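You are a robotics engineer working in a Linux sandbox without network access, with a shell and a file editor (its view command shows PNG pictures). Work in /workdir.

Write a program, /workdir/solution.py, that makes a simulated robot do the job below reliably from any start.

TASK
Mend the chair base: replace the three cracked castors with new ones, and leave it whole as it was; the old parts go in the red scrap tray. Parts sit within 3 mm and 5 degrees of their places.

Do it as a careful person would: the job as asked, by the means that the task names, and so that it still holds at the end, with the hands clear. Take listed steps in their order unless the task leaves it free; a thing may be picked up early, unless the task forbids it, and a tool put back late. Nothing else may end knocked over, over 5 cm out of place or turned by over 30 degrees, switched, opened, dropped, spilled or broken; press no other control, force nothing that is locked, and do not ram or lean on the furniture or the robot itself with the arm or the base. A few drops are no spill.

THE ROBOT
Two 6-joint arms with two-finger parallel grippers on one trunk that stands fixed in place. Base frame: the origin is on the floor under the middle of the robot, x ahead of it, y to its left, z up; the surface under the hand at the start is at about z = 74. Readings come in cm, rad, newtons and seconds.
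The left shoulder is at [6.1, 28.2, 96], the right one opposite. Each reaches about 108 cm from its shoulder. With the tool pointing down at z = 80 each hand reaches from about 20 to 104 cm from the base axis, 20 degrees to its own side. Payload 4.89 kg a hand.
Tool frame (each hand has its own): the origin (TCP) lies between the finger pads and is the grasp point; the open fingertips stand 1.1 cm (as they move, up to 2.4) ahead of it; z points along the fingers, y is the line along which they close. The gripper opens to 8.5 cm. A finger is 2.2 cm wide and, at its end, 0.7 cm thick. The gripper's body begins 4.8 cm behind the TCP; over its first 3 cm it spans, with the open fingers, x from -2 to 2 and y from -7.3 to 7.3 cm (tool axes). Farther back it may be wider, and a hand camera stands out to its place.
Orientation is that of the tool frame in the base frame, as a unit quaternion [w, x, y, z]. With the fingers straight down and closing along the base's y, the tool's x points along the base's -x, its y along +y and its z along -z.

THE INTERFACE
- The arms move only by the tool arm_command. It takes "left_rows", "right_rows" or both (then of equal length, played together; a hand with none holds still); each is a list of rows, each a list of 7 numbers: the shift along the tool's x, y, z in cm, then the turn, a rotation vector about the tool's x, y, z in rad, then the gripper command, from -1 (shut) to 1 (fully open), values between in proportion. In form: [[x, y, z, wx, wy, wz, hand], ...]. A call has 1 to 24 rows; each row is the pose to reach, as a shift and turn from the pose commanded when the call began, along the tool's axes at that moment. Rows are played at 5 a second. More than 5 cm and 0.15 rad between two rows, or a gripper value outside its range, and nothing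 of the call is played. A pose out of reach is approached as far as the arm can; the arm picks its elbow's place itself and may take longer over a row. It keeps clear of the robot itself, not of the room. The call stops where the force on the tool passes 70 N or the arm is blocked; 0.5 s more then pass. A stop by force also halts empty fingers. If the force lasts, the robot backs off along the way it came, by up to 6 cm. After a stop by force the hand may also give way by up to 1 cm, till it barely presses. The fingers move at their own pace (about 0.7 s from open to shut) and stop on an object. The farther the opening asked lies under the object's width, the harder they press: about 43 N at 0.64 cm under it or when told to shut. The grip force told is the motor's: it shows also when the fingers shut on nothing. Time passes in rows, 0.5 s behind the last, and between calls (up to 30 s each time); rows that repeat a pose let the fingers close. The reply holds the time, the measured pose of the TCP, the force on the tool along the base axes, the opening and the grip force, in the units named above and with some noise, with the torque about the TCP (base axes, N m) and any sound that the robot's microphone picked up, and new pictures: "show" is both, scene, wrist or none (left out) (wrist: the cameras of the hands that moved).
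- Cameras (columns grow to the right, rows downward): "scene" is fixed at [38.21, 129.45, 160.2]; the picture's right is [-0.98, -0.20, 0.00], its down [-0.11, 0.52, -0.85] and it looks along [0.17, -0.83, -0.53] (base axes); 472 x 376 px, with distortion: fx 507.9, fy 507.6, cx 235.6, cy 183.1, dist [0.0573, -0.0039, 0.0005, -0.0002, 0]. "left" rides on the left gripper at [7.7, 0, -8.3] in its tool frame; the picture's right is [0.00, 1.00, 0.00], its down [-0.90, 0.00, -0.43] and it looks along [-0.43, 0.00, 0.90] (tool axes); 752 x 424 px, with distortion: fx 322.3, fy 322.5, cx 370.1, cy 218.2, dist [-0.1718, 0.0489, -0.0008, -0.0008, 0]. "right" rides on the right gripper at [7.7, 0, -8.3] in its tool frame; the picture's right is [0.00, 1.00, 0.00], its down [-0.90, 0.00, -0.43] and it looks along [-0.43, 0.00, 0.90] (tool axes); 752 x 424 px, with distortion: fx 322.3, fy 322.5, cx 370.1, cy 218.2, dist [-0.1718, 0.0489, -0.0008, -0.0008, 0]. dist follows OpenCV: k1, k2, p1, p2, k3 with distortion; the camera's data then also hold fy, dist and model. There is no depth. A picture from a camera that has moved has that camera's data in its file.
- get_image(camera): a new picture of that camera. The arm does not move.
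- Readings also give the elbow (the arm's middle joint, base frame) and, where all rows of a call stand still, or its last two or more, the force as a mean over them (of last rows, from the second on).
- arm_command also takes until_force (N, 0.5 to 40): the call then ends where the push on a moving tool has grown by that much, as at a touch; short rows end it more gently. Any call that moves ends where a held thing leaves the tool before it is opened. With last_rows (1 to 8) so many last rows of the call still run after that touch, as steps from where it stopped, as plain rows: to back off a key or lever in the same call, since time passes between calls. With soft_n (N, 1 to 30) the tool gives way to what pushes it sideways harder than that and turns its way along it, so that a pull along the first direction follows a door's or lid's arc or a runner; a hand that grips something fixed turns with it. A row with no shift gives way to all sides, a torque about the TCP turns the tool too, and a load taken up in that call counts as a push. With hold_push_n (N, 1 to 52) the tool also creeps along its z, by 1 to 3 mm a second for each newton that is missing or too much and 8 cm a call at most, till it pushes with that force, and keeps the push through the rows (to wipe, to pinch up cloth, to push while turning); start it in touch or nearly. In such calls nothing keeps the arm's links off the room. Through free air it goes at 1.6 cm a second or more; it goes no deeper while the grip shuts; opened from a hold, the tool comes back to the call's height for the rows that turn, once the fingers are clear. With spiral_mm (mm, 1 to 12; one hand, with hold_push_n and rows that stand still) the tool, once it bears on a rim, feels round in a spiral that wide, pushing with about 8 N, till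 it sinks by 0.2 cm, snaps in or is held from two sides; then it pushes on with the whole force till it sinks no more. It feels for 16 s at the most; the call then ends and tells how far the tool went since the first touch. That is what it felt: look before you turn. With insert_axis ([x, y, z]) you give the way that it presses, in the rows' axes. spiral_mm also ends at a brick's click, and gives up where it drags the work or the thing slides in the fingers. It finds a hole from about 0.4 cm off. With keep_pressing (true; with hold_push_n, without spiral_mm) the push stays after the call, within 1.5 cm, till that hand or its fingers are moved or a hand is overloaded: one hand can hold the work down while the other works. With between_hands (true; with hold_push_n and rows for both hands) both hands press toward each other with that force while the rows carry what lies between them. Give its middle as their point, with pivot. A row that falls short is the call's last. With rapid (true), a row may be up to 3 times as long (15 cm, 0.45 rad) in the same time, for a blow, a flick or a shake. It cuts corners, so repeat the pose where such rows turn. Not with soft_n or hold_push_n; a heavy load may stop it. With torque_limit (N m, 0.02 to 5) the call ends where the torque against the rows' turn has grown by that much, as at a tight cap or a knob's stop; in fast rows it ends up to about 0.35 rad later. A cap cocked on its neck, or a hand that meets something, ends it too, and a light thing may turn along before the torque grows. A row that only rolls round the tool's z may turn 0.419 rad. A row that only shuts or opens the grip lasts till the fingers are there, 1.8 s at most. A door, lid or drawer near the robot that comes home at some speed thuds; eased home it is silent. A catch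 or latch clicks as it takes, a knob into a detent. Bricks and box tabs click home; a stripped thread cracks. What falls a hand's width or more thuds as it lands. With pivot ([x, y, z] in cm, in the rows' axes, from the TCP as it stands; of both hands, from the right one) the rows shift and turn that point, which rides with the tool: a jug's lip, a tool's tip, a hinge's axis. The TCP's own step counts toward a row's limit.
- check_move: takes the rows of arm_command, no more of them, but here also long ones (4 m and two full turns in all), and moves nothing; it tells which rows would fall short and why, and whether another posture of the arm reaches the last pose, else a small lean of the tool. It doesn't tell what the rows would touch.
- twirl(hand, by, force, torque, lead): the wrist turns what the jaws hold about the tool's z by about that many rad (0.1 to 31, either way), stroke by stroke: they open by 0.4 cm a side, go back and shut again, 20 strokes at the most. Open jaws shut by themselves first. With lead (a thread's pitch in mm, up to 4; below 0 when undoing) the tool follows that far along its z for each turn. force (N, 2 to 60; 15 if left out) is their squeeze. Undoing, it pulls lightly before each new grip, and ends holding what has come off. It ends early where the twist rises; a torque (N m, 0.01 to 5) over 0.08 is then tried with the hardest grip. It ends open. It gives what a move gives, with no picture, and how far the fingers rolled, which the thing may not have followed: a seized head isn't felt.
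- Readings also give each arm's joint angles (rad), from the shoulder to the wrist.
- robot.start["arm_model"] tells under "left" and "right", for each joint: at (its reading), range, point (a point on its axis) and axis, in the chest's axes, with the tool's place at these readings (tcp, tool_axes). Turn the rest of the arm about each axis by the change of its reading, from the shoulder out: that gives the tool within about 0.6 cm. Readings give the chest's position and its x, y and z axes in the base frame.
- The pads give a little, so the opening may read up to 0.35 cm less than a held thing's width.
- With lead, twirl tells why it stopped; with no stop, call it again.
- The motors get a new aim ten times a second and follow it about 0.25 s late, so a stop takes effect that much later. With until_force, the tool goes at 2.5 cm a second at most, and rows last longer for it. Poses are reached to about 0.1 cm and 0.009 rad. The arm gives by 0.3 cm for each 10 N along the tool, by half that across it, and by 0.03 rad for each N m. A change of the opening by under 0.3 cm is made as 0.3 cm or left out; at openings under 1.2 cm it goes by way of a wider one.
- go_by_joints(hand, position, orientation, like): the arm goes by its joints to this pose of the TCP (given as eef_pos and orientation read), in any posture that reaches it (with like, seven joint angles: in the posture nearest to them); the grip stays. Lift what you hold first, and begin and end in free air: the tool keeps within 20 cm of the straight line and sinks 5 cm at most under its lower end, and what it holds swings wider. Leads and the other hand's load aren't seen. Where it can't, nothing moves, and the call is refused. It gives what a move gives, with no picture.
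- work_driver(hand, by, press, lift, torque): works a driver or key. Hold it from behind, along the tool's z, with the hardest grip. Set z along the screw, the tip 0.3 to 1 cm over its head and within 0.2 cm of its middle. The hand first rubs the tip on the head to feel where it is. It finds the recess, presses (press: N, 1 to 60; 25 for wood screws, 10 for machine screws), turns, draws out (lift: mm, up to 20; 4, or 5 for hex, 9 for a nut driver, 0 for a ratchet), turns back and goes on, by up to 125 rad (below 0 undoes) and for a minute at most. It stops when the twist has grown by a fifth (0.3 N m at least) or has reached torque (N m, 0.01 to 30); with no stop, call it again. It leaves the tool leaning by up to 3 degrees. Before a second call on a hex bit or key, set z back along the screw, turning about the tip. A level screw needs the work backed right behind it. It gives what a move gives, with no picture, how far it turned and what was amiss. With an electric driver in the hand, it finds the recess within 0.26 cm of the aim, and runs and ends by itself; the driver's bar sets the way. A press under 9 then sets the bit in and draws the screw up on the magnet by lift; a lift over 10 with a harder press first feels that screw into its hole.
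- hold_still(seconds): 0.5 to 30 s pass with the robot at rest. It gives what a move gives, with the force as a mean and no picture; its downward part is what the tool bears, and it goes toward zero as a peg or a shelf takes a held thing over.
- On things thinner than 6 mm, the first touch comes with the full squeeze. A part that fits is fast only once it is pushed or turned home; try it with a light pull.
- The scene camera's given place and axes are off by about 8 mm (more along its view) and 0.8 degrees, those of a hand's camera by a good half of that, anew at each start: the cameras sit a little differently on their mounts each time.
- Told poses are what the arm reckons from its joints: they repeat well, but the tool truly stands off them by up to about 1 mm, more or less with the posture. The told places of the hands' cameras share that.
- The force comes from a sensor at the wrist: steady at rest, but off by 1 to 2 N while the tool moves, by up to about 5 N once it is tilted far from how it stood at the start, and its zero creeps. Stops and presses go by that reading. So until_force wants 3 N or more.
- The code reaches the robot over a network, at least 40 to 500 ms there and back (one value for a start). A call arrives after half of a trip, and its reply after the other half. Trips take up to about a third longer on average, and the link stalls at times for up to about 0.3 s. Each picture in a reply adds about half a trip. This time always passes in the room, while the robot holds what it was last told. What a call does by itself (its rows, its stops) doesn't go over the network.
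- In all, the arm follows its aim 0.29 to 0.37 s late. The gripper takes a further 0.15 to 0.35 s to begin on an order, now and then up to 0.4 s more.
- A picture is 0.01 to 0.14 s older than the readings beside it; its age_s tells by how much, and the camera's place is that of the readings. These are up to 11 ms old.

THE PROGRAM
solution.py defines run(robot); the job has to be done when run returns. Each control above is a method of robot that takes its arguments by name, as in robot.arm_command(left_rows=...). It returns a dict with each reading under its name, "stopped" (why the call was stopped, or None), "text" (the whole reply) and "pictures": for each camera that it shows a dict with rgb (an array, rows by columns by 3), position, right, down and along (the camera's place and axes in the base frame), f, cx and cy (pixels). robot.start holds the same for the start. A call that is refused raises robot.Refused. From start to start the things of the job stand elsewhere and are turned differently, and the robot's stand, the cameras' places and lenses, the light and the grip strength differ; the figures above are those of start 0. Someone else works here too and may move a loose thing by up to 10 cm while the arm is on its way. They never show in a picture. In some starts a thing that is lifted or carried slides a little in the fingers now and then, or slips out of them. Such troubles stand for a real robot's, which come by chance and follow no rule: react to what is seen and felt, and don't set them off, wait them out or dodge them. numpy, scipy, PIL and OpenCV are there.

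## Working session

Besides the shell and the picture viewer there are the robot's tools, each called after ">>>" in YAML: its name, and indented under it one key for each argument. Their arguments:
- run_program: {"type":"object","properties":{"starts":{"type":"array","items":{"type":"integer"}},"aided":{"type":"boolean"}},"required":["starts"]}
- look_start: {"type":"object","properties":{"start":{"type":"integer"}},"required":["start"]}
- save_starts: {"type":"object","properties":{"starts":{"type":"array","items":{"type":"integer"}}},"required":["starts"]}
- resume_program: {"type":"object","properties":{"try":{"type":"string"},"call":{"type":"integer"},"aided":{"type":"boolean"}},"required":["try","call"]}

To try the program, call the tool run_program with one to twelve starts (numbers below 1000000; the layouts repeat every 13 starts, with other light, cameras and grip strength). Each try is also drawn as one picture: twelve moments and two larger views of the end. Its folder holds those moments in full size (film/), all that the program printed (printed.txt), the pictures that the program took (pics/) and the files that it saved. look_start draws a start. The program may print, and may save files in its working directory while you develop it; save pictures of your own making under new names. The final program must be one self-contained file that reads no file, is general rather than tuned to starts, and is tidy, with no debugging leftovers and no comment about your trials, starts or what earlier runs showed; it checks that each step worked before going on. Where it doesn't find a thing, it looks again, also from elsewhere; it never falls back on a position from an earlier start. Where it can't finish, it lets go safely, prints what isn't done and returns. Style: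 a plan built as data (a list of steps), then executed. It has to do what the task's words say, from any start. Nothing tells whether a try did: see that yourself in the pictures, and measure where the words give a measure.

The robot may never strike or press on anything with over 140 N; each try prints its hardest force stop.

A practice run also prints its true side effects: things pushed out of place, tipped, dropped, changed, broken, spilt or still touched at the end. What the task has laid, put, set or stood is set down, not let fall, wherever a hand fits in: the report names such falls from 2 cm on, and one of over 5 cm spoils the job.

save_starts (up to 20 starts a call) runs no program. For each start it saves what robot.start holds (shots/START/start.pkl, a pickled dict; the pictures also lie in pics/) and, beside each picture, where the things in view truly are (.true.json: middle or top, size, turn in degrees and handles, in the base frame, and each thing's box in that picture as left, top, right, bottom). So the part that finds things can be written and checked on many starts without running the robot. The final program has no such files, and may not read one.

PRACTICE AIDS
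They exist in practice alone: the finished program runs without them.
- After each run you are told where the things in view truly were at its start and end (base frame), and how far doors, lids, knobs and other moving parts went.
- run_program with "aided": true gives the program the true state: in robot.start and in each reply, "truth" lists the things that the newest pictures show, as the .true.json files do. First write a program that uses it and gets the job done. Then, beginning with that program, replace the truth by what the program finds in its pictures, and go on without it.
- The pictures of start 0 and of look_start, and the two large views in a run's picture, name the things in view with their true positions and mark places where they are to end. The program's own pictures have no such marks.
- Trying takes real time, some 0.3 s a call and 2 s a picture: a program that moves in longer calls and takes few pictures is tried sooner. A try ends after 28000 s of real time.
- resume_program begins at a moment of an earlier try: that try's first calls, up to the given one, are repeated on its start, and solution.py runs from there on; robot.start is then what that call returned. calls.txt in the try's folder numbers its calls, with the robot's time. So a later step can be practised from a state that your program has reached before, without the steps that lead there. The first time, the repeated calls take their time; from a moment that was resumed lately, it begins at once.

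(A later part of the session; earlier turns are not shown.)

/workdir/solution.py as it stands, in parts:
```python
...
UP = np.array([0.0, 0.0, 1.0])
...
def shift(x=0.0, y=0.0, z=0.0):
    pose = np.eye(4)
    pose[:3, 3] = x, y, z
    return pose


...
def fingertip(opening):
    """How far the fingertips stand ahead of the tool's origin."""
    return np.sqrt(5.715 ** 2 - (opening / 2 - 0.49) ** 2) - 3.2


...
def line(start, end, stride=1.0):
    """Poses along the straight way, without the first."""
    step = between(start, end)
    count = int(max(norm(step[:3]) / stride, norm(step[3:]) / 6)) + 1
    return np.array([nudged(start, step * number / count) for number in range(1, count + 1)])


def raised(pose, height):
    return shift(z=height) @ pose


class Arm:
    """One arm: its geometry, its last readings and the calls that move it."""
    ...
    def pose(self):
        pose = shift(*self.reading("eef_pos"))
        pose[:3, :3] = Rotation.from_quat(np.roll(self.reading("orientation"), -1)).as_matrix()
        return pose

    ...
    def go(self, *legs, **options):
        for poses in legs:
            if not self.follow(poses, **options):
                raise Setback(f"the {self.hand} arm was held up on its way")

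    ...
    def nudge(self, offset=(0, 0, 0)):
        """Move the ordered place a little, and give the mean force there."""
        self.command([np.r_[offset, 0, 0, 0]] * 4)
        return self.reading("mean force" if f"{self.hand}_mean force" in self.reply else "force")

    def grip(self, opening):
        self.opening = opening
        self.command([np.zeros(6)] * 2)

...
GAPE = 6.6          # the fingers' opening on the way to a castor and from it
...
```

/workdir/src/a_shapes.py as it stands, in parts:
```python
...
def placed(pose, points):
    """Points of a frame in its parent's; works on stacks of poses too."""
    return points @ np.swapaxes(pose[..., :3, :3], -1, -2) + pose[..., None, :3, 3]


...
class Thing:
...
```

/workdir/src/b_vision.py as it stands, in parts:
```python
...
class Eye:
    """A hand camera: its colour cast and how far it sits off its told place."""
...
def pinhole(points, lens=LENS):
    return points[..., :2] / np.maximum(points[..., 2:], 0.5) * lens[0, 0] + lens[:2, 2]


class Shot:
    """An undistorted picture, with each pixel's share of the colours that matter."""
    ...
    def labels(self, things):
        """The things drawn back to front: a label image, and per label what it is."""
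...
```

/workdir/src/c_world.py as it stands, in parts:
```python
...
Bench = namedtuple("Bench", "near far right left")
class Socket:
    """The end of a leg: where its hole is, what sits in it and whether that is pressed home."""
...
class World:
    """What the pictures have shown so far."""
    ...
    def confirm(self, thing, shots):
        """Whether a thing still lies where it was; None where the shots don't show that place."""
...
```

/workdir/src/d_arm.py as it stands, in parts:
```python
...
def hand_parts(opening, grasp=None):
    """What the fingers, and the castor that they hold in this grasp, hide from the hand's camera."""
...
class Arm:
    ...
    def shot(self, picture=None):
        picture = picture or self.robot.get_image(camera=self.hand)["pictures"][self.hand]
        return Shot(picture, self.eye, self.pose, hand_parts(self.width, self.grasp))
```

```bash
cd /workdir && grep -v "\]    \." runs/009_start11/log.txt | grep -v "confirm tray\|confirm block" | sed 's/_run_module_as_main _run_code <module> run carry_out//' | awk '/== stand/{c++} c>=5' | head -24 | cut -c1-260; echo; grep -v "\]    \." runs/009_start3/log.txt | sed 's/_run_module_as_main _run_code <module> run carry_out//' | awk '/== scrap/{c++} c>=2' | head -16 | cut -c1-260
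```

```text
[c222 p30 545s] == stand
[c222 p30 545s] == shift_closer
[c222 p30 545s] SETBACK no castor can be got hold of <  stand fetch shift_closer
[c222 p30 545s] == recover
[c234 p34 572s] confirm new [64.45 18.46 76.33] None [0. 0. 0. 0. 0. 0.] err [ 0.01 -0.03  0.03] tilt 90.0/90
[c234 p34 572s] confirm cracked [ 58.86 -25.16  76.85] True [-0.02 -0.    0.27  0.15  5.62 -2.38] err [-0.18  0.11  0.26] tilt 59.6/49
[c234 p34 572s] confirm cracked [ 67.24 -16.21  76.84] True [-0.09 -0.07  0.26  5.16  6.81  1.63] err [-0.14  0.02  0.31] tilt 62.1/49
[c234 p34 573s] confirm cracked [ 69.94 -24.13  76.9 ] True [  -0.04   -0.13    0.24  123.56 -124.29   16.45] err [ 0.01 -0.02  1.53] tilt 121.8/49
[c234 p34 573s] UPDATE missing [] [('new', array([64.45, 18.46, 76.33])), ('cracked', array([ 58.86, -25.16,  76.85])), ('cracked', array([ 67.24, -16.21,  76.84])), ('cracked', array([ 69.94, -24.13,  76.9 ]))] ['new', None, 'new', 'new', 'new']
[c234 p34 573s] == stand
[c234 p34 573s] == shift_closer
[c234 p34 573s] SETBACK no castor can be got hold of <  stand fetch shift_closer
[c234 p34 573s] == recover
[c246 p38 600s] confirm new [64.45 18.45 76.33] True [-0.   -0.01  0.    0.   -0.    0.1 ] err [ 0.01 -0.04  0.03] tilt 90.0/90
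[c246 p38 600s] confirm cracked [ 58.86 -25.16  76.85] None [0. 0. 0. 0. 0. 0.] err [-0.18  0.11  0.26] tilt 59.6/49
[c246 p38 600s] confirm cracked [ 67.24 -16.21  76.84] False [0. 0. 0. 0. 0. 0.] err [-0.14  0.02  0.31] tilt 62.1/49
[c246 p38 600s] confirm cracked [ 69.94 -24.13  76.9 ] None [0. 0. 0. 0. 0. 0.] err [ 0.01 -0.02  1.53] tilt 121.8/49
[c246 p38 601s] confirm cracked [93.6   6.3  76.33] False [0. 0. 0. 0. 0. 0.] err [27.54 22.07 -0.59] tilt 60.0/49
[c246 p38 602s] confirm cracked [93.8   2.9  76.33] False [0. 0. 0. 0. 0. 0.] err [27.74 18.53 -0.7 ] tilt 54.4/49
[c246 p38 603s] confirm cracked [92.5  -7.3  75.73] False [0. 0. 0. 0. 0. 0.] err [25.45  6.19 -0.8 ] tilt 76.6/49
[c246 p38 604s] confirm cracked [93.6   3.75 76.03] False [0. 0. 0. 0. 0. 0.] err [27.54 19.38 -1.  ] tilt 54.4/49
[c246 p38 604s] confirm cracked [92.88  6.6  76.93] False [0. 0. 0. 0. 0. 0.] err [27.   22.3   0.15] tilt 52.3/49
[c246 p38 605s] confirm cracked [93.7   5.57 76.63] False [0. 0. 0. 0. 0. 0.] err [27.87 21.38  0.07] tilt 75.3/49
[c246 p38 605s] UPDATE missing ['cracked'] [('new', array([64.45, 18.45, 76.33])), ('cracked', array([ 58.86, -25.16,  76.85])), ('cracked', array([ 69.94, -24.13,  76.9 ]))] ['new', None, 'new', 'new', 'new']

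[c52 p16 140s] == scrap
[c52 p16 141s] PICK right cracked [ 47.64 -10.    85.73] toolz [ 0.42  0.   -0.91] goal [ 63.05 -50.49  76.83] 120
[c66 p17 163s] grasp cracked w 4.71 change [-0.02  0.04  0.03  0.28 -1.2   0.14] err [ 0.14 -0.01 -0.13] tilt 1.2/1
[c68 p17 169s] SETBACK the castor slipped in the fingers <  scrap set_down carry travel go follow _cmd command
[c68 p17 169s] == recover
[c79 p21 190s] confirm new [77.86 23.07 76.28] None [0. 0. 0. 0. 0. 0.] err [-0.1  -0.04 -0.02] tilt 90.0/90
[c79 p21 190s] confirm new [61.07 38.98 76.28] True [  -0.04    0.03    0.   -166.97   67.23    0.  ] err [ 0.43  1.37 -0.02] tilt 90.0/90
[c79 p21 190s] confirm new [52.   -0.45 76.28] True [-0.04 -0.01  0.    0.    0.   -0.1 ] err [-0.11 -0.01 -0.02] tilt 90.0/90
[c79 p21 190s] confirm cracked [ 51.04 -46.21  76.65] True [  0.17   0.04   0.02 -10.58 -11.33   1.96] err [ 0.   -0.03  1.61] tilt 136.5/49
[c79 p21 191s] confirm tray [ 57.04 -48.52  73.93] True [-0.01 -0.03  0.    0.    0.    0.11] 
[c79 p21 191s] confirm block [50.7  19.98 73.93] True [-0.05  0.01  0.    0.    0.    0.05] 
[c79 p21 192s] confirm cracked [ 58.44 -21.02  76.78] True [-0.09  0.23 -0.25  2.31  4.13  3.35] err [-0.12 -0.06 -0.02] tilt 93.1/90
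[c79 p21 192s] UPDATE missing [] [('new', array([77.86, 23.07, 76.28])), ('new', array([61.07, 38.98, 76.28])), ('new', array([52.  , -0.45, 76.28])), ('cracked', array([ 51.04, -46.21,  76.65])), ('cracked', array([ 58.44, -21.02,  76.78]))] ['new', 'cracked'
[c79 p21 192s] == scrap
[c79 p21 193s] == shift_closer
[c79 p21 194s] SETBACK no castor can be got hold of <  scrap fetch shift_closer
```

```bash
cd /workdir && cat > dev/lg.sh <<'E'
#!/bin/sh
# usage: lg.sh run from to
grep -v "\]    \." runs/$1/log.txt | grep -v "confirm tray.*True\|confirm block.*True\|confirm.* None\|confirm cracked" | sed 's/_run_module_as_main _run_code <module> run carry_out//; s/array//g; s/  */ /g; s/\[ /[/g' | awk -v a=$2 -v b=$3 '{n=substr($1,3)+0; if (n>=a && n<=b) print}' | cut -c1-${4:-200}
E
chmod +x dev/lg.sh; dev/lg.sh 009_start7 0 190
```

```text
[c0 p0 0s] == survey
[c27 p13 72s] confirm new [77.68 15.06 76.28] True [-0.02 -0.09 0.15 -0. -0. 4.61] err [0.02 0.05 -0.02] tilt 90.0/90
[c27 p13 73s] confirm new [60.33 5.02 76.28] True [0.06 0.02 0. 0. 0. 1.89] err [0.05 0.11 -0.02] tilt 90.0/90
[c27 p13 74s] confirm new [50.38 50.66 76.28] True [-0.12 -0.12 0.15 -0. -0. 1.67] err [-0.01 0.11 -0.02] tilt 90.0/90
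[c27 p13 76s] UPDATE missing [] [('new', ([77.68, 15.06, 76.28])), ('new', ([60.33, 5.02, 76.28])), ('new', ([50.38, 50.66, 76.28]))] ['new', 'cracked', 'cracked', 'cracked', 'new']
[c27 p13 76s] == scrap
[c27 p13 76s] PICK right cracked [69.02 -22.35 85.73] toolz [0.42 0. -0.91] goal [56.11 -36.49 76.83] -60
[c40 p14 111s] grasp cracked w 4.68 change [-0.07 0.02 0.08 0.05 -0.43 0.02] err [0.22 0.01 -0.12] tilt 0.4/1
[c44 p15 126s] grasp cracked w 4.68 change [-0.1 0.01 0.01 0.12 22.78 -0.24] err [-0. 0.13 0.21] tilt 73.7/52
[c46 p16 133s] grasp cracked w 4.68 change [-0.02 -0.03 0.09 -0.26 23.96 0.51] err [-0.38 0.06 0.73] tilt 74.9/29
[c48 p17 138s] grasp cracked w 4.68 change [0.12 0. -0.08 0.17 5.58 0.13] err [-0.8 -0.01 0.68] tilt 56.7/6
[c48 p17 138s] SETBACK the castor can't be brought to its place as it is held < scrap set_down carry
[c48 p17 138s] == recover
[c57 p21 163s] UPDATE missing [] [('new', ([77.68, 15.06, 76.28])), ('new', ([60.33, 5.02, 76.28])), ('new', ([50.38, 50.66, 76.28]))] ['new', 'cracked', 'cracked', None, 'new']
[c57 p21 163s] == scrap
[c59 p22 168s] grasp cracked w 4.68 change [-0.02 -0.02 0.04 0.19 -0.13 0.06] err [-0.88 0.06 0.57] tilt 50.4/1
[c63 p22 176s] SETBACK the right arm was held up on its way < scrap set_down go
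[c63 p22 176s] == recover
[c73 p26 202s] UPDATE missing [] [('new', ([77.68, 15.06, 76.28])), ('new', ([60.33, 5.02, 76.28])), ('new', ([50.38, 50.66, 76.28]))] ['new', 'cracked', 'cracked', None, 'new']
[c73 p26 202s] == scrap
[c76 p27 213s] grasp cracked w 4.68 change [-0.01 0. -0.01 0.29 -3.7 0.28] err [0.71 0.38 0.47] tilt 47.2/0
[c78 p27 218s] SETBACK the right arm was held up on its way < scrap set_down go
[c78 p27 218s] == recover
[c89 p31 252s] confirm new [60.32 4.94 76.28] True [-0.01 -0.08 0. -0. 0. -0.63] err [0.04 0.04 -0.02] tilt 90.0/90
[c89 p31 252s] UPDATE missing [] [('new', ([77.68, 15.06, 76.28])), ('new', ([60.32, 4.94, 76.28])), ('new', ([50.38, 50.66, 76.28]))] ['new', 'cracked', 'cracked', None, 'new']
[c89 p31 252s] == scrap
[c91 p32 261s] grasp cracked w 4.68 change [0.03 0.04 -0.04 0.07 -0.38 0.01] err [0.36 -0.76 0.49] tilt 50.7/4
[c95 p32 270s] SETBACK the right arm was held up on its way < scrap set_down go
[c95 p32 270s] == recover
[c105 p36 300s] confirm new [60.29 5.04 76.28] True [-0.03 0.1 0. 0. -0. 4.64] err [-0.01 0.02 -0.02] tilt 90.0/90
[c105 p36 300s] UPDATE missing [] [('new', ([77.68, 15.06, 76.28])), ('new', ([60.29, 5.04, 76.28])), ('new', ([50.38, 50.66, 76.28]))] ['new', 'cracked', 'cracked', None, 'new']
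[c105 p36 300s] == scrap
[c107 p37 309s] grasp cracked w 4.68 change [-0.02 -0. 0.01 0.07 0.22 -0.16] err [0.47 0.68 0.54] tilt 51.4/4
[c111 p37 316s] SETBACK the right arm was held up on its way < scrap set_down go
[c111 p37 316s] == recover
[c122 p41 350s] confirm new [60.26 4.94 76.28] True [-0.03 -0.1 0. -0. 0. -4.41] err [-0.02 0.04 -0.02] tilt 90.0/90
[c122 p41 351s] UPDATE missing [] [('new', ([77.68, 15.06, 76.28])), ('new', ([60.26, 4.94, 76.28])), ('new', ([50.38, 50.66, 76.28]))] ['new', 'cracked', 'cracked', None, 'new']
[c122 p41 351s] == scrap
[c124 p42 358s] grasp cracked w 4.68 change [-0.03 -0.02 -0.03 -0.16 -1.26 -0.03] err [-0.36 -0.7 0.48] tilt 49.7/4
[c126 p42 363s] SETBACK the right arm was held up on its way < scrap set_down go
[c126 p42 363s] == recover
[c135 p46 388s] UPDATE missing [] [('new', ([77.68, 15.06, 76.28])), ('new', ([60.26, 4.94, 76.28])), ('new', ([50.38, 50.66, 76.28]))] ['new', 'cracked', 'cracked', None, 'new']
[c135 p46 388s] == scrap
[c137 p47 394s] grasp cracked w 4.68 change [0.02 0.01 0.07 0.08 4.9 0.45] err [-0.37 0.76 0.65] tilt 55.7/5
[c141 p47 402s] SETBACK the right arm was held up on its way < scrap set_down go
[c141 p47 402s] == recover
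[c150 p51 428s] UPDATE missing [] [('new', ([77.68, 15.06, 76.28])), ('new', ([60.26, 4.94, 76.28])), ('new', ([50.38, 50.66, 76.28]))] ['new', 'cracked', 'cracked', None, 'new']
[c150 p51 428s] == scrap
[c152 p52 434s] grasp cracked w 4.68 change [0.03 0.04 -0.05 -0.03 -4.54 0.1 ] err [-0.68 -0.37 0.51] tilt 46.5/0
[c154 p52 440s] SETBACK the right arm was held up on its way < scrap set_down go
[c154 p52 440s] == recover
[c164 p56 465s] UPDATE missing [] [('new', ([77.68, 15.06, 76.28])), ('new', ([60.26, 4.94, 76.28])), ('new', ([50.38, 50.66, 76.28]))] ['new', 'cracked', 'cracked', None, 'new']
[c164 p56 465s] == scrap
[c166 p57 471s] grasp cracked w 4.68 change [-0.07 -0.02 -0.01 0.18 -0.15 -0.17] err [-0.62 0.37 0.49] tilt 50.6/5
[c169 p57 478s] SETBACK the right arm was held up on its way < scrap set_down go
[c169 p57 478s] == recover
[c179 p61 506s] UPDATE missing [] [('new', ([77.68, 15.06, 76.28])), ('new', ([60.26, 4.94, 76.28])), ('new', ([50.38, 50.66, 76.28]))] ['new', 'cracked', 'cracked', None, 'new']
[c179 p61 506s] == scrap
[c181 p62 516s] grasp cracked w 4.68 change [0.03 -0.01 0.03 -0.2 0.12 -0.03] err [0.41 -0.61 0.53] tilt 51.5/6
[c185 p62 525s] SETBACK the right arm was held up on its way < scrap set_down go
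[c185 p62 525s] == recover
```

```bash
cd /workdir && for s in 1 2 3 4 5 6 7 8 9 10 11 12; do echo -n "$s: "; grep "grasp cracked\|grasp new" runs/009_start$s/log.txt | sed 's/.*grasp \(.\).*tilt /\1/; s/\.[0-9]//' | tr '\n' ' ' | cut -c1-330; echo; done
```

```text
1: c15/1 c34/36 c52/53 c21/0 c69/38 c51/19 c50/19 c57/21 c52/14 c11/14 c50/53 c0/1 c73/52 c49/29 n27/31 n88/90 n4/4 n0/2 n89/90 n0/2 

2: c1/1 c50/53 c2/1 c51/54 c2/1 c51/54 n88/90 n0/1 n0/1 n89/90 n0/2 n90/90 n90/90 n90/90 n0/2 

3: c1/2 c53/56 c51/54 c1/1 n90/90 n0/2 n89/90 n0/1 

4: c1/1 c50/53 c0/0 c49/51 c1/0 c50/53 n90/90 n0/2 n0/2 n0/1 

5: c1/1 c51/53 c1/0 c51/53 c1/1 c53/56 c50/54 n90/90 n0/3 n90/90 n90/90 n0/2 n90/90 n0/2 

6: c13/1 c38/38 c49/51 c12/0 c37/39 c50/52 c15/0 c33/36 c50/53 

7: c0/1 c73/52 c74/29 c56/6 c50/1 c47/0 c50/4 c51/4 c49/4 c55/5 c46/0 c50/5 c51/6 c55/5 c46/0 c51/5 c49/4 c49/6 c51/7 c51/7 c50/6 c50/6 c51/7 c50/7 c17/7 c84/41 c60/8 c9/53 c0/43 n90/90 n1/2 

8: c2/1 c54/54 c15/0 c33/36 c53/54 c0/1 c51/52 n90/90 n0/2 n90/90 n0/2 n88/90 n0/2 

9: c1/1 c50/52 c4/0 c54/56 c2/1 c51/54 c51/54 c51/53 c49/52 c50/52 c11/1 c0/13 c10/12 c0/1 c15/1 c2/14 c4/12 c3/16 c0/12 c0/13 c1/13 c2/12 c2/14 c1/12 c2/10 c0/13 c6/13 c4/7 n90/90 n3/5 n90/90 n0/2 

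10: c13/1 c36/39 c52/56 c13/1 c36/39 c51/54 c14/1 c62/37 c51/25 c54/23 c50/19 c51/19 c52/19 c50/17 c16/19 c51/54 n89/90 n0/2 n89/90 n0/2 n90/90 n90/90 n90/90 n0/2 

11: c13/1 c35/38 c53/54 c0/0 c52/55 c48/54 c14/0 c50/37 n90/90 n4/6 n0/3 n89/90 n0/2 

12: c15/1 c34/37 c51/54 c1/0 c51/53 c1/1 c50/53 n89/90 n0/2 n89/90 n0/1 
```

```bash
cd /workdir && dev/lg.sh 009_start1 160 520 190 | grep -v "UPDATE\|== recover\|FEEL\|FAST\|== press"; echo; dev/lg.sh 009_start3 130 200 | grep -B2 -m2 "no clear way"
```

```text
[c169 p51 415s] grasp cracked w 4.68 change [0.03 0.04 0.12 0.14 -0.13 0.02] err [0.15 -0.01 0.04] tilt 0.2/1
[c173 p52 425s] grasp cracked w 4.68 change [-0.12 -0.05 0.04 -0.2 22.6 0.14] err [-0.04 0.07 0.33] tilt 73.5/52
[c175 p53 429s] grasp cracked w 4.68 change [0.01 -0.07 -0.02 -0.17 -1.22 0.04] err [-0.13 0.17 0.32] tilt 49.8/29
[c182 p54 441s] == stand
[c182 p54 442s] PICK right new [43.03 27.56 79.15] toolz [0.42 0. -0.91] goal [59. -22.52 85.82] 0
[c185 p55 449s] confirm new [42.96 27.62 79.33] True [-0.07 0.07 0.18 0.32 -0.18 0.11] err [-0.05 0.02 0.01] tilt 29.3/31
[c191 p56 457s] grasp new w 4.68 change [0.05 0. -0.11 0.13 -1.43 -0.07] err [-0.01 0.01 0.11] tilt 27.9/31
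[c193 p56 465s] SETBACK the castor slipped in the fingers < stand carry travel go follow _cmd command
[c204 p60 485s] confirm new [73.69 19.48 76.37] True [0.09 0.08 0. -0. 0. -1.28] err [0.04 -0. 0.07] tilt 90.0/90
[c204 p60 485s] confirm new [51.91 32.6 76.37] True [0.05 0.08 0. -0. 0. 0.8 ] err [0.04 0. 0.07] tilt 90.0/90
[c204 p60 488s] confirm new [45.14 -26.09 76.56] True [-0.06 0.11 0.04 7.55 -4.62 1.27] err [-0.01 -0.05 -0.05] tilt 108.1/111
[c204 p60 488s] == stand
[c204 p60 488s] PICK left new [51.91 32.6 76.37] toolz [-0.29 0.87 -0.4 ] goal [56. -24.25 85.82] -120
[c208 p61 502s] confirm new [51.95 32.55 76.37] True [0.04 -0.05 0. 0. -0. 1.09] err [0.09 -0.02 0.07] tilt 90.0/90
[c214 p62 510s] grasp new w 4.91 change [0. 0.05 0.05 -0.22 -1.1 0.58] err [0.03 -0. -0.04] tilt 88.9/90
[c218 p63 530s] grasp new w 4.88 change [-0.12 -0.01 0.49 -0.15 -5.13 0.13] err [0.05 -0.05 -0.02] tilt 4.4/4
[c220 p64 534s] grasp new w 4.88 change [-0.03 -0.01 -0.04 -0.07 0.08 0.06] err [-0.01 -0.01 -0.03] tilt 0.4/2
[c241 p64 572s] == stand
[c272 p64 631s] == stand
[c272 p64 631s] PICK left new [73.69 19.48 76.37] toolz [-0.14 0.94 -0.31] goal [42.44 -1.06 85.82] -30
[c274 p65 635s] confirm new [73.59 19.46 76.37] True [-0.1 -0.02 0. -0. -0. 1.82] err [-0.03 -0.05 0.07] tilt 90.0/90
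[c282 p66 645s] grasp new w 4.99 change [-0.08 0.02 0.02 0.16 -1.31 0.15] err [0.01 -0.05 -0.1 ] tilt 89.2/90
[c286 p67 659s] grasp new w 4.99 change [-0. 0.02 -0.02 0.22 0.48 0.01] err [-0.04 0.01 -0.07] tilt 0.8/2
[c308 p67 693s] == stand
[c341 p67 748s] == stand
[c341 p67 748s] == shift_closer
[c341 p67 749s] SETBACK no castor can be got hold of < stand fetch shift_closer
[c353 p71 771s] confirm new [45.17 -26.07 76.5 ] True [0.02 0.02 -0.06 1.01 -3.22 -0. ] err [-0.01 -0.04 -0.03] tilt 111.5/111
[c353 p71 771s] confirm tray [57.92 -32.34 74.02] False [0. 0. 0. 0. 0. 0.] 
[c353 p71 772s] confirm tray [58. -32.75 74.02] False [0. 0. 0. 0. 0. 0.] 
[c353 p71 772s] confirm tray [61.25 -34. 74.02] False [0. 0. 0. 0. 0. 0.] 
[c353 p71 772s] confirm tray [58. -33. 74.02] False [0. 0. 0. 0. 0. 0.] 
[c353 p71 772s] confirm tray [58. -32.75 74.02] False [0. 0. 0. 0. 0. 0.] 
[c353 p71 773s] confirm tray [58. -33. 74.02] False [0. 0. 0. 0. 0. 0.] 
[c353 p71 773s] == stand
[c353 p71 773s] == shift_closer
[c353 p71 774s] SETBACK no castor can be got hold of < stand fetch shift_closer
[c365 p75 796s] confirm new [45.17 -25.83 76.64] True [0.01 0.24 0.15 -7.87 16.45 -0.02] err [0.03 0.22 -0.36] tilt 93.2/111
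[c365 p75 800s] == stand
[c365 p75 800s] PICK left new [45.17 -25.83 76.64] toolz [-0.91 0. -0.42] goal [57.71 24.25 85.82] 70
[c371 p76 814s] confirm new [45.11 -26.08 76.44] True [-0.06 -0.25 -0.2 -22.12 47.32 -0.29] err [-0.63 -0.33 -1.72] tilt 41.0/111
[c371 p76 814s] SETBACK the castor no longer lies as it did < stand fetch pick_up take_hold
[c384 p80 838s] confirm new [45.15 -26.08 76.41] True [0.04 -0. -0.03 19.01 -38.89 -0.23] err [-0.02 -0.05 -0.83] tilt 84.3/111
[c384 p80 839s] confirm tray [58.25 -32.5 74.02] False [0. 0. 0. 0. 0. 0.] 
[c384 p80 839s] confirm tray [58.25 -32.5 74.02] False [0. 0. 0. 0. 0. 0.] 
[c384 p80 839s] confirm tray [58. -32.5 74.02] False [0. 0. 0. 0. 0. 0.] 
[c384 p80 839s] confirm tray [58.25 -32.5 74.02] False [0. 0. 0. 0. 0. 0.] 
[c384 p80 840s] confirm tray [61.75 -34. 74.02] False [0. 0. 0. 0. 0. 0.] 
[c384 p80 845s] == stand
[c384 p80 845s] == shift_closer
[c384 p80 847s] PICK right new [45.15 -26.08 76.41] toolz [-0.49 -0.87 -0.09] goal [74. -29.5 76.37] 90
[c389 p81 868s] confirm new [45.07 -25.86 76.71] True [-0.08 0.23 0.29 1.71 -4.58 0.25] err [-0.08 0.19 -0.41] tilt 89.1/111
[c395 p81 880s] SETBACK the fingers did not close on the wheels < stand fetch shift_closer pick_up take_hold
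[c410 p85 912s] confirm new [45.19 -26.48 76.58] True [0.12 -0.63 -0.12 2.09 -4.09 -5.41] err [0.11 0.34 -0.41] tilt 93.7/111
[c410 p85 913s] confirm tray [58.5 -32.5 74.02] False [0. 0. 0. 0. 0. 0.] 
[c410 p85 913s] confirm tray [58.5 -34.75 74.02] False [0. 0. 0. 0. 0. 0.] 
[c410 p85 913s] confirm tray [58.5 -32.5 74.02] False [0. 0. 0. 0. 0. 0.] 
[c410 p85 914s] confirm tray [58.5 -32.75 74.02] False [0. 0. 0. 0. 0. 0.] 
[c410 p85 914s] confirm tray [58.5 -32.5 74.02] False [0. 0. 0. 0. 0. 0.] 
[c410 p85 916s] == stand
[c410 p85 916s] == shift_closer
[c410 p85 917s] PICK right new [45.19 -26.48 76.58] toolz [-0.49 -0.87 -0.09] goal [47. -51.5 76.37] 30
[c415 p86 930s] confirm new [44.95 -26.48 76.66] True [-0.24 0. 0.08 -1.04 1.95 -8.36] err [-0.07 0.12 -0.39] tilt 91.6/111
[c423 p86 942s] SETBACK the fingers did not close on the wheels < stand fetch shift_closer pick_up take_hold
[c438 p90 970s] confirm new [44.49 -27.05 76.51] True [-0.47 -0.56 -0.15 2.15 -4.1 -5.34] err [0.09 0.13 -0.42] tilt 96.0/111
[c438 p90 970s] == stand
[c438 p90 970s] == shift_closer
[c438 p90 970s] SETBACK no castor can be got hold of < stand fetch shift_closer
[c447 p92 988s] confirm new [44.49 -27.05 76.51] False [0. 0. 0. 0. 0. 0.] err [0.09 0.13 -0.42] tilt 96.0/111
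[c447 p92 989s] confirm new [44.53 -27.15 76.52] False [0. 0. 0. 0. 0. 0.] err [0.03 -0.1 -0.93] tilt 76.0/111
[c447 p92 989s] == stand
[c470 p102 1035s] confirm new [44.42 -27.13 76.55] True [-0.08 0.07 0.18 2.74 -4.21 -0.93] err [-0.01 -0.06 -0.01] tilt 110.2/111
[c470 p102 1035s] == shift_closer
[c470 p102 1035s] SETBACK no castor can be got hold of < stand fetch shift_closer
[c481 p106 1058s] confirm new [44.44 -27.02 76.56] True [0.03 0.12 0.01 162.01 8.45 -75.81] err [-0.77 0.01 -1.69] tilt 19.7/111
[c481 p106 1061s] == stand
[c481 p106 1061s] == shift_closer
[c481 p106 1061s] SETBACK no castor can be got hold of < press stand fetch shift_closer
[c493 p110 1086s] confirm new [44.42 -27.13 76.52] True [-0.02 -0.11 -0.04 -0.22 -3.35 -0.2 ] err [-0.72 -0.11 -1.69] tilt 23.0/111
[c493 p110 1091s] == stand
[c493 p110 1091s] == shift_closer
[c493 p110 1091s] SETBACK no castor can be got hold of < press stand fetch shift_closer
[c505 p114 1114s] == stand
[c505 p114 1115s] == shift_closer
[c505 p114 1115s] SETBACK no castor can be got hold of < press stand fetch shift_closer
[c517 p118 1137s] == stand
[c517 p118 1137s] == shift_closer
[c517 p118 1138s] SETBACK no castor can be got hold of < press stand fetch shift_closer

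[c144 p40 353s] SETBACK no castor can be got hold of < scrap fetch shift_closer
[c144 p40 353s] == recover
[c151 p41 370s] SETBACK the right arm has no clear way < recover glances shots_from travel
[c151 p41 370s] == recover
[c157 p43 380s] SETBACK the right arm has no clear way < recover glances shots_from travel
```

```bash
cd /workdir && cat dev/common.py && cat > dev/rs.py <<'E'
# replay helpers
import sys, pickle, glob
exec(open('/workdir/dev/common.py').read())
def load(run, n):
    d = pickle.load(open(f'/workdir/runs/{run}/shot_{n:03d}.pkl', 'rb'))
    pic = dict(d['pic']); pic['rgb'] = cv2.imdecode(pic['rgb'], 1)
    eye = Eye(pic); eye.bench_colour, eye.mount = d['wb'], d['mount']
    s = Shot(pic, eye, d['tool'], hand_parts(d['width'], d['grasp'])); s.d = d
    return s
def world_of(d):
    w = World(); w.base = Thing('base', d['base']); w.bench = Bench(*d['bench'])
    w.sockets = [Socket(n, w.base) for n in range(5)]
    for k, (c, fast) in zip(w.sockets, d['sockets']):
        k.castor, k.fast = c and Thing(*c), fast
    w.props = {k: Thing(k, p) for k, p in d['props'].items()}
    w.loose = [Thing(*c) for c in d['loose']]
    return w
def crop(shot, place, things=(), half=8, size=260):
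    p = placed(inv(shot.camera), np.array(place, float))[0]; c = pinhole(p); r = half*322/p[2]
    k = size/(2*r); M = np.array([[k, 0, size/2-k*c[0]], [0, k, size/2-k*c[1]]])
    im = cv2.warpAffine((255*np.clip(shot.colour/1.4, 0, 1)**.6).astype(np.uint8), M, (size, size), flags=cv2.INTER_CUBIC)
    for t, part, px, rim in shot.labels(things)[1]:
        cv2.polylines(im, [((px[rim]@M[:, :2].T+M[:, 2])*16).astype(np.int32)], True, (0, 255, 0), 1, cv2.LINE_AA, 4)
    return im[..., ::-1]
def sheet(ims, n, name='a.png'):
    ims = list(ims); ims += [0*ims[0]]*(-len(ims) % n)
    cv2.imwrite('/workdir/'+name, np.vstack([np.hstack(ims[i:i+n]) for i in range(0, len(ims), n)]))
E
cat > /tmp/t.py <<'E'
exec(open('/workdir/dev/rs.py').read())
ims=[]
for n in (57,58,59,60,72,73,74,76):
    s=load('009_start1',n); ims.append(crop(s,(45.14,-26.09,76.5)))
for n in (18,19,20,21):
    s=load('009_start3',n); ims.append(crop(s,(58.4,-21,76.5)))
sheet(ims,4)
E
python3 /tmp/t.py
```

```text
import sys,pickle,glob,time,json,os
exec(''.join(open(f).read() for f in sorted(glob.glob('/workdir/src/*.py'))))
np.set_printoptions(precision=2,suppress=True,linewidth=200)
def toolpose(r,h):
    q=r[h+'_orientation']; T=shift(*r[h+'_eef_pos']); T[:3,:3]=Rotation.from_quat(list(q[1:])+list(q[:1])).as_matrix(); return T
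def mk(d,eyes):
    h=d['cam']; r=d['read']; T=toolpose(r,h)
    return Shot(d['pic'],eyes[h],T,hand_parts(r[h+'_grip_width']))
def overlay(shot,scene,z=1):
    im=(255*np.clip(shot.colour/1.5,0,1)**.7).astype(np.uint8); im[~shot.usable]=im[~shot.usable]*.6+[40,0,40]
    im=cv2.resize(im,None,fx=z,fy=z,interpolation=cv2.INTER_CUBIC)
    for t,p,px,rim in shot.labels(scene)[1]: cv2.polylines(im,[(((px[rim]+.5)*z-.5)*16).astype(np.int32)],True,(0,255,0),1,cv2.LINE_AA,4)
    return im[...,::-1]
def truths(s):
    out={}
    for f in glob.glob(f'/workdir/runs/007_start{s}/snap*'):
        for t in pickle.load(open(f,'rb'))['truth'] or []:
            if 'centre' in t: out[(t['name'],tuple(np.round(t['centre'])))]=t
    return list(out.values())
```

View /workdir/a.png

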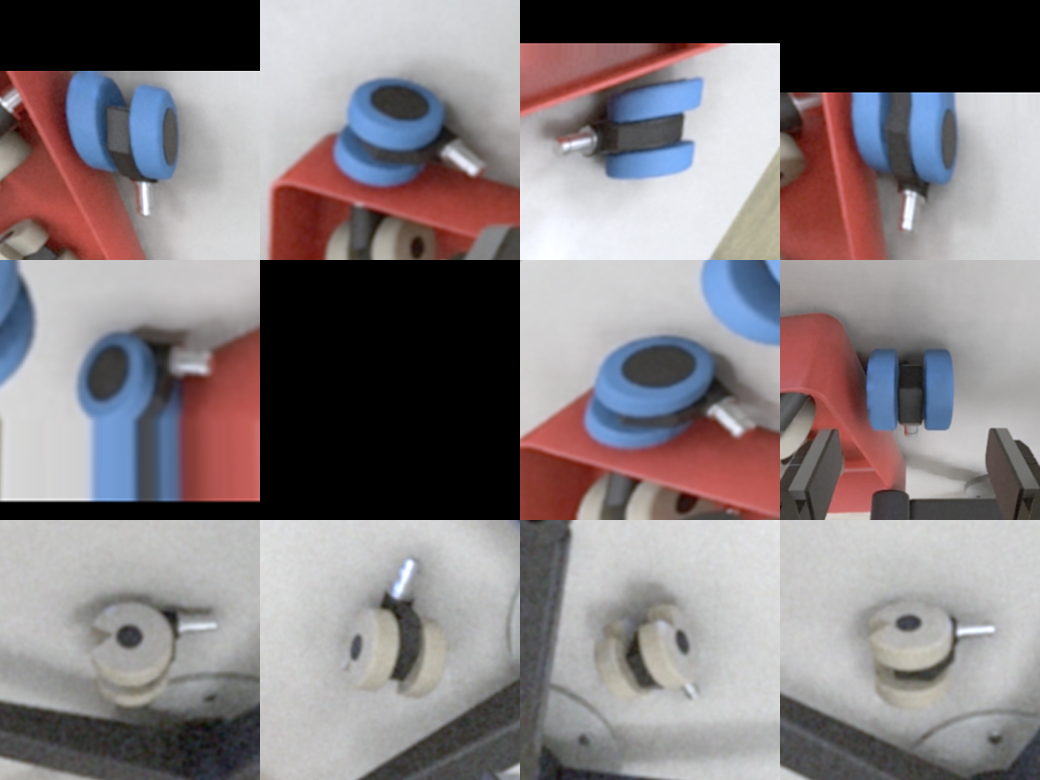

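```bash
cd /workdir && dev/lg.sh 009_start9 380 470 190 | grep -B3 -A7 "no longer lies" | cut -c1-170; cat > /tmp/t.py <<'E'
import pickle,glob,numpy as np
for s in range(1,13):
    seen={}
    for f in sorted(glob.glob(f'/workdir/runs/009_start{s}/shot_*.pkl')):
        d=pickle.load(open(f,'rb'))
        for t in d['truth'] or []:
            if 'centre' in t and t['name'] in('blue castor','red scrap tray','castor block') and t['centre'][2]<79 and not(d['held']=='new' and np.linalg.norm(np.array(t['centre'])-d['tool'][:3,3])<4):
                L=seen.setdefault(t['name'],[])
                if all(np.linalg.norm(np.array(t['centre'])-c[1])>.4 for c in L): L.append((int(f[-7:-4]),np.array(t['centre']),t['yaw']))
    print(s,[(k[:5],[(n,c.round(1).tolist(),y) for n,c,y in L]) for k,L in seen.items() if len(L)>(3 if k[0]=='b' else 1)])
E
python3 /tmp/t.py
```

```text
[c439 p91 1038s] == stand
[c439 p91 1039s] PICK right new [46.03 44.58 76.36] toolz [-0.26 0.77 -0.59] goal [37.38 -3.98 85.81] 30
[c443 p92 1052s] confirm new [46.1 44.58 76.36] True [0.07 0. 0. 0. 0. 39.16] err [-0.03 -0.02 0.06] tilt 90.0/90
[c443 p92 1052s] SETBACK the castor no longer lies as it did < stand fetch pick_up take_hold
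[c443 p92 1052s] == recover
[c461 p96 1087s] confirm new [50.79 29. 76.36] True [0.03 -0.05 0. 0. 0. 0.15] err [-0.04 0.05 0.06] tilt 90.0/90
[c461 p96 1087s] confirm new [46.05 44.54 76.36] True [-0.05 -0.04 0. -0. 0. -0.46] err [-0.07 -0.04 0.06] tilt 90.0/90
[c461 p96 1087s] confirm new [44.97 6.08 76.36] True [0.02 -0.04 0. 0. 0. 0.16] err [-0.02 -0.07 0.06] tilt 90.0/90
[c461 p96 1088s] UPDATE missing ['cracked'] [('new', ([50.79, 29. , 76.36])), ('new', ([46.05, 44.54, 76.36])), ('new', ([44.97, 6.08, 76.36]))] ['new', None, None, 'crac
[c461 p96 1088s] == stand
[c461 p96 1088s] PICK left new [50.79 29. 76.36] toolz [-0.26 0.77 -0.59] goal [37.19 -6.27 85.81] -40
1 [('blue ', [(1, [53.3, 32.1, 76.3], -26.0), (1, [43.9, 27.7, 78.1], 97.0), (1, [72.6, 18.4, 76.3], -144.0), (57, [46.5, -25.4, 76.9], -64.0), (82, [46.5, -26.3, 76.9], -78.0), (87, [45.9, -27.0, 76.9], -87.0)]), ('red s', [(1, [57.8, -32.3, 76.7], -56.0), (82, [58.1, -32.6, 76.7], -56.0)])]
2 [('blue ', [(1, [42.6, 4.3, 76.3], -14.0), (1, [70.4, 9.5, 76.3], 29.0), (1, [52.2, 2.7, 76.3], 59.0), (32, [64.2, 31.0, 76.3], -105.0)])]
3 []
4 []
5 []
6 []
7 []
8 []
9 []
10 [('blue ', [(1, [86.5, 32.2, 76.3], -71.0), (1, [62.5, 44.2, 76.3], 57.0), (1, [77.1, 21.0, 76.3], 22.0), (67, [73.3, 43.9, 76.3], 137.0)])]
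11 []
12 []
```

```bash
cd /workdir && for s in 1 2 3 4 5 7 8 9 10 11 12; do echo -n "$s: "; grep -B1 "snap" runs/009_start$s/log.txt | grep -v "snap\|^--" | sed 's/.*F \[/[/; s/ w .*//; s/  */ /g' | tr '\n' ' '; echo -n " | pop "; grep -B1 "pop" runs/009_start$s/log.txt | grep -v "pop\|^--" | sed 's/.*F \[/[/; s/ w .*//; s/  */ /g' | tr '\n' ' '; echo; done; grep -n -B9 -A8 -m1 snap runs/009_start8/log.txt | cut -c1-140; grep -h "left the\|slip" runs/009_start*/log.txt | grep -v SETBACK | cut -c1-250 | head -4
```

```text
1: [-3.4 4.5 24.4] [ 4.3 3.3 33.1]  | pop [ -1.4 0.1 -19. ] [ 1.2 6.5 -19.4] [ -1.4 0.1 -16.6] 
2: [-1.5 -0.8 28.2] [-2. -7.5 27.7] [-1.6 -1.5 20.3]  | pop [ -1.6 -0.1 -17.5] [ -1.9 0.6 -18. ] [ -1.1 2.4 -24.6] 
3: [ 0.9 -0.3 24.3] [ 1.2 5.1 22.6]  | pop [ -2.1 -0.2 -22.3] [ -2.5 0.2 -18.7] 
4: [-5.5 4.9 29.5]  | pop [ -2.5 1.1 -17.4] [ -2. 0.4 -19.3] [ 0.2 3.1 -14.3] 
5: [ 5.7 -3.6 17.5] [-6.7 -1.5 31. ] [-2.3 0. 12.6]  | pop [ -1.7 1.8 -17.1] [ 0.9 -1.7 -15.7] [ -2. -0.6 -17.5] 
7: [-9.2 -9.9 22.3]  | pop [ -3.1 -2.4 -21.5] 
8: [-4.5 -1.1 17.6] [-1.3 1.3 9. ] [ 0.3 -6.1 33.2]  | pop [ -0.3 -2.9 -19. ] [ 0.1 -3.2 -17.2] [ -1. -3.3 -21.8] 
9: [-2.4 2.1 25.6] [-2.2 0.8 12. ]  | pop [ -1. 1.3 -18.9] [ -1.4 1.3 -19.6] [ -1.9 -0.9 -18.6] 
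10: [-5.2 0.5 16.2] [-2.7 -3.9 15.4] [-5.6 0.5 24.1]  | pop [ -3. -2.2 -20.2] [ -2.9 2. -23.4] [ -1.8 -3.5 -19.1] 
11: [-0.1 8.1 28.5] [-3. 3.8 25.4]  | pop [ -2.8 0.5 -17.7] [ -0.7 5. -20.3] [ -2.7 0.6 -15.3] 
12: [-7.5 -3.9 27.5]  | pop [ -4.1 0.7 -18.4] [ -3.1 1.6 -19.2] [ -3.4 1.8 -22.1] 
160-[c151 p25 317s]    . l 2 [ 61.4 -23.4  85.5] F [ 0.  -0.3 -0.1] w 4.8  
161-[c152 p25 324s]    . l 22 [ 63.15 -22.45  85.5 ] F [-0.2 -0.5  0.5] w 4.8  
162-[c153 p25 326s]    . l 2 [ 63.15 -22.45  85.5 ] F [-0.1 -0.1  0.4] w 4.8  
163-[c154 p25 327s]    . l 2 [ 63.17 -22.4   85.49] F [-2.1 -3.1  1.9] w 4.8  
164-[c155 p25 329s]    . l 4 [ 63.17 -22.4   85.49] F [-2.3 -3.6  1.8] w 4.8  
165-[c156 p25 330s]    . l 4 [ 63.17 -22.4   85.49] F [-2.6 -2.9  5.2] w 4.8  
166-[c157 p25 332s]    . l 4 [ 63.17 -22.41  85.48] F [-3.1 -2.4  8.5] w 4.8  
167-[c158 p25 334s]    . l 4 [ 63.17 -22.41  85.47] F [-1.8 -1.2 13.8] w 4.8  
168-[c159 p25 336s]    . l 4 [ 63.18 -22.4   85.45] F [-4.5 -1.1 17.6] w 4.8  
169:[c160 p25 337s]    . l 4 [ 63.14 -22.43  85.42] F [-3.8  0.2 20.9] w 4.77 snap 
170-[c161 p25 339s]    . l 4 [ 63.16 -22.43  85.46] F [-4.5  4.  15.4] w 4.74  
171-[c162 p25 341s]    . l 4 [ 63.19 -22.44  85.51] F [-0.5  7.6 10.6] w 4.67  
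172-[c163 p25 343s]    . l 4 [ 63.2  -22.43  85.56] F [ -1.8 -11.5   2.2] w 4.67  
173-[c164 p25 345s]    . l 4 [ 63.18 -22.42  85.6 ] F [ 0.4 -2.1  3.1] w 4.67  
174-[c165 p25 347s]    . l 4 [ 63.18 -22.42  85.61] F [ -0.6 -10.7   0.6] w 4.67  
175-[c166 p25 348s]    . l 4 [ 63.17 -22.42  85.62] F [-0.2 -9.5 -1.2] w 4.67  
176-[c167 p25 351s]    . l 4 [ 63.19 -22.41  85.64] F [ -0.6 -13.6  -3.2] w 4.67  
177-[c168 p25 353s]    . l 4 [ 63.19 -22.41  85.66] F [ -2.6 -12.8  -3.6] w 4.67  
[c123 p36 323s]    . r 7 [ 66.94 -29.77  81.32] F [ 0.9 -0.1  0.8] w 2.38  stopped in row 7 (right hand): the held thing left the tool; the commanded pose is now the measured one
[c193 p56 465s]    . r 24 [53.74 -7.07 89.34] F [ 0.8  0.1 -0.6] w 3.24  stopped in row 21 (right hand): the held thing left the tool; the commanded pose is now the measured one
[c68 p17 169s]    . r 24 [ 53.74 -25.75  93.97] F [-0.1  0.1  0. ] w 0.55 thud stopped in row 12 (right hand): the held thing left the tool; the commanded pose is now the measured one
[c173 p27 377s]    . l 7 [55.26 51.97 86.39] F [ 1.7 -0.6  0.9] w 0.08  stopped in row 6 (left hand): the held thing left the tool; the commanded pose is now the measured one
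```

```bash
cd /workdir && grep -B16 "snap" runs/008_start0/log.txt | cut -c1-100 | awk 'NR>=1' | grep -v "^--" | awk '{print}' | sed 's/  */ /g' | sed -n '1,17p;33,34p;50,51p'
```

```text
[c144 p26 331s] . r 8 [ 66.79 -22.56 90.1 ] F [-1.2 0. 3.3] w 6.55 
[c144 p26 331s] == press
[c144 p26 331s] == stand
[c145 p26 335s] . r 24 [ 63.98 -18.46 92.07] F [ 0.2 -1.1 1.3] w 6.55 
[c146 p26 337s] . r 7 [ 63.12 -17.23 92.61] F [ 0.4 -0.9 0.3] w 6.55 
[c147 p26 340s] . r 8 [ 63.08 -17.34 85.49] F [-0.1 -0.7 0.8] w 6.55 
[c148 p26 341s] . r 2 [ 63.16 -17.3 85.63] F [ 0. -0.6 1. ] w 6.55 
[c149 p26 344s] . r 2 [ 63.17 -17.26 85.65] F [-0.1 -1. 0.5] w 4.73 
[c150 p26 346s] . r 3 [ 63.18 -17.46 85.66] F [ 0.7 -0.7 1.1] w 4.73 
[c151 p26 348s] . r 4 [ 63.18 -17.46 85.66] F [ 1.1 -0.5 0.8] w 4.73 
[c152 p26 351s] . r 4 [ 63.2 -17.45 85.64] F [ 0.2 -0.8 4.8] w 4.73 
[c153 p26 353s] . r 4 [ 63.18 -17.45 85.63] F [ 0.5 -0.7 11.4] w 4.73 
[c154 p26 356s] . r 4 [ 63.22 -17.44 85.63] F [-2.4 -1.5 16. ] w 4.73 
[c155 p26 358s] . r 4 [ 63.22 -17.44 85.62] F [-1.6 -1.5 22.4] w 4.73 
[c156 p26 360s] . r 4 [ 63.23 -17.43 85.61] F [-2.7 -1.9 26.9] w 4.73 
[c157 p26 363s] . r 4 [ 63.23 -17.41 85.58] F [-3.4 -2.1 30.9] w 4.73 
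[c158 p26 366s] . r 4 [ 63.18 -17.45 85.51] F [-14. -4. 39.3] w 4.73 snap 
[c224 p29 514s] . l 4 [46.83 4.98 85.56] F [ 3.4 7. 22.2] w 4.76 
[c225 p29 516s] . l 4 [46.82 5. 85.46] F [-4. 15.3 33.6] w 4.76 snap 
[c286 p33 671s] . l 4 [63.05 27.42 85.65] F [-0.1 0.3 14. ] w 4.73 
[c287 p33 674s] . l 4 [63.07 27.41 85.56] F [-1.8 0.5 17.9] w 4.73 snap 
```

```bash
cd /workdir && cat src/*.py > solution.py && cat >> solution.py <<'E'
def run(robot):
    np.set_printoptions(precision=2, suppress=True, linewidth=200)
    robot.start['pictures'] = robot.get_image(camera='right')['pictures']
    robot.start['arm_model'] = {'right': {'point': [[6.1,-41.3,0]]}}
    arm = Arm(robot, 'right'); p = arm.pose
    arm.grip(GAPE); arm.go(line(p, raised(p, 6)))
    arm.grip(2.4)
    q = shift(.6, 0, 2.8 + fingertip(2.4) + .3) @ p
    arm.go(line(arm.pose, q)); b = arm.nudge()
    for i in range(14):
        f = arm.nudge(-.25*UP) - b
        print(arm.pose[:3,3]-q[:3,3], f, arm.width, arm.reply.get('heard'))
        if f[2] > 55 or arm.reply.get('heard'): break
    arm.go(line(arm.pose, raised(q, 5)))
E
```

```text
(no output)
```

>>> resume_program:
  try: "008_start0"
  call: 151

```text
start 0: the program crashed; ended at 372 s after 18 calls; force stops 0; side effects: none; picture: runs/011_start0/film.png
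truly, at the start (base frame, cm): blue castor middle [69.1, 48.8, 76.3], turned -36.0 degrees; blue castor middle [49.5, 16.0, 76.3], turned 172.0 degrees; blue castor middle [90.1, -8.9, 84.3], turned -90.0 degrees; blue castor middle [90.1, 18.9, 84.3], turned -90.0 degrees; blue castor middle [52.3, -5.6, 76.3], turned -162.0 degrees; cracked castor middle [47.4, 5.0, 84.3], turned -90.0 degrees; cracked castor middle [63.7, -17.4, 84.3], turned -90.0 degrees; cracked castor middle [63.7, 27.4, 84.3], turned -90.0 degrees; scrap tray top [57.0, -33.5, 74.4], turned -90.0 degrees; red scrap tray middle [57.0, -33.5, 76.7], turned -90.0 degrees; castor block middle [50.8, 35.0, 75.4], turned -90.0 degrees
truly, at the end (base frame, cm): blue castor middle [69.1, 48.8, 76.3], turned -36.0 degrees; blue castor middle [63.7, -17.5, 84.3], turned -91.0 degrees; blue castor middle [90.1, -8.9, 84.3], turned -90.0 degrees; blue castor middle [90.1, 18.9, 84.3], turned -90.0 degrees; blue castor middle [52.3, -5.6, 76.3], turned -162.0 degrees; cracked castor middle [50.3, -30.4, 76.0], turned -150.0 degrees; cracked castor middle [63.1, -30.0, 76.0], turned 1.0 degrees; cracked castor middle [60.7, -36.0, 76.0], turned -180.0 degrees; scrap tray top [57.0, -33.5, 74.4], turned -90.0 degrees; red scrap tray middle [57.0, -33.5, 76.7], turned -90.0 degrees
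[ 0.03  0.07 -0.28] [ 0.1  -0.26 -0.32] 2.37 None
[ 0.    0.05 -0.43] [ 0.11 -0.13  0.68] 2.37 None
[ 0.08  0.01 -0.47] [0.34 0.95 5.65] 2.37 None
[ 0.07  0.03 -0.48] [ 1.05  0.61 10.  ] 2.37 None
[ 0.17  0.04 -0.49] [ 2.08  0.24 15.38] 2.37 None
[ 0.22  0.05 -0.53] [ 1.06 -0.1  19.77] 2.39 None
[ 0.21  0.05 -0.53] [ 0.56 -0.11 24.57] 2.39 None
[ 0.21  0.07 -0.54] [-0.48 -0.15 28.88] 2.44 None
[ 0.21  0.08 -0.55] [-2.11 -0.61 35.25] 2.47 None
[ 0.2   0.08 -0.56] [-3.15 -1.05 39.69] 2.47 None
[ 0.06  0.07 -0.6 ] [-7.09 -2.54 46.42] 2.37 snap
Traceback (most recent call last):
  File "solution.py", line 1518, in run
    arm.go(line(arm.pose, raised(q, 5)))
    ~~~~~~^^^^^^^^^^^^^^^^^^^^^^^^^^^^^^
  File "solution.py", line 921, in go
    raise Setback(f"the {self.hand} arm was held up on its way")
<run_path>.Setback: the right arm was held up on its way
```

```bash
cd /workdir && ls runs | tail -5 && nproc && cp -r src src_v1 && cat dev/tv.py
```

```text
009_start7
009_start8
009_start9
010_start4
011_start0
2
exec(open('/workdir/dev/common.py').read())
cv2.setNumThreads(1)
def one(s):
    out=[]; P=lambda *a: out.append(' '.join(map(str,a)))
    st=pickle.load(open(f'shots/{s}/start.pkl','rb')); eyes={h:Eye(st['pictures'][h]) for h in('left','right')}
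    t0=time.time(); tt=[]
    ds=[pickle.load(open(f,'rb')) for f in sorted(glob.glob(f'runs/007_start{s}/snap*'))]
    shots=[mk(d,eyes) for d in ds]
    first=[mk(dict(cam=h,read=st,pic=st['pictures'][h]),eyes) for h in eyes]
    w=World(); ok=w.find_base(first); tt.append(time.time()-t0)
    hub=pickle.load(open(f'runs/007_start{s}/hub.pkl','rb'))
    P('==',s,ok, ok and w.base.place-hub)
    if not ok: w.find_base(shots[:1])
    w.calibrate(shots); tt.append(time.time()-t0)
    P('  base',w.base.place-hub,round(heading(w.base.pose),2),[(k.castor and k.castor.kind,round(float(wrapped(k.heading)),1), k.castor and round(float(Matcher(k.castor,shots,w.scene).agreement(k.castor.pose)),2)) for k in w.sockets])
    w.map_bench(shots); tt.append(time.time()-t0)
    NUMBERS.update(new=int(os.environ.get('N',5)),cracked=int(os.environ.get('C',3))); w.update(shots); P('  bench',np.array(w.bench)-hub[[0,0,1,1]],w.missing); tt.append(time.time()-t0)
    T=truths(s); names=dict(new='blue castor',cracked='cracked castor',tray='red scrap tray',block='castor block',leaflet='chair base leaflet')
    off=dict(new=(-.19,0,-1.5),cracked=(-.19,0,-1.5),tray=(0,0,2.75),block=(0,0,1.4),leaflet=(9.65,0,13.3))
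    for t in [*w.props.values(),*w.loose]:
        c=placed(t.pose,np.array(off[t.kind]))[0]; cand=[c-x['centre'] for x in T if x['name']==names[t.kind]]
        e=min(cand,key=norm) if cand else None
        if t.kind=='leaflet': P('   leaflet',c,e,heading(t.pose)); continue
        m=Matcher(t,shots,w.scene)
        P('  ',t.kind,t.place,'err',e,'BAD' if norm(e)>.25 else '','agree',round(m.agreement(t.pose),2) ,round(m.in_view,1))
    P('  ',np.array(tt))
    cv2.imwrite(f'/tmp/ov{s}.png',np.hstack([overlay(shots[0],w.scene),overlay(shots[1],w.scene)]))
    pickle.dump(dict(base=w.base.pose,props={k:t.pose for k,t in w.props.items()},loose=[t.pose for t in w.loose],bench=tuple(w.bench)),open(f'dev/world{s}.pkl','wb'))
    return '\n'.join(out)
from multiprocessing import Pool
for r in Pool(2).imap(one,list(map(int,sys.argv[1:])) or range(1,13)): print(r)
```

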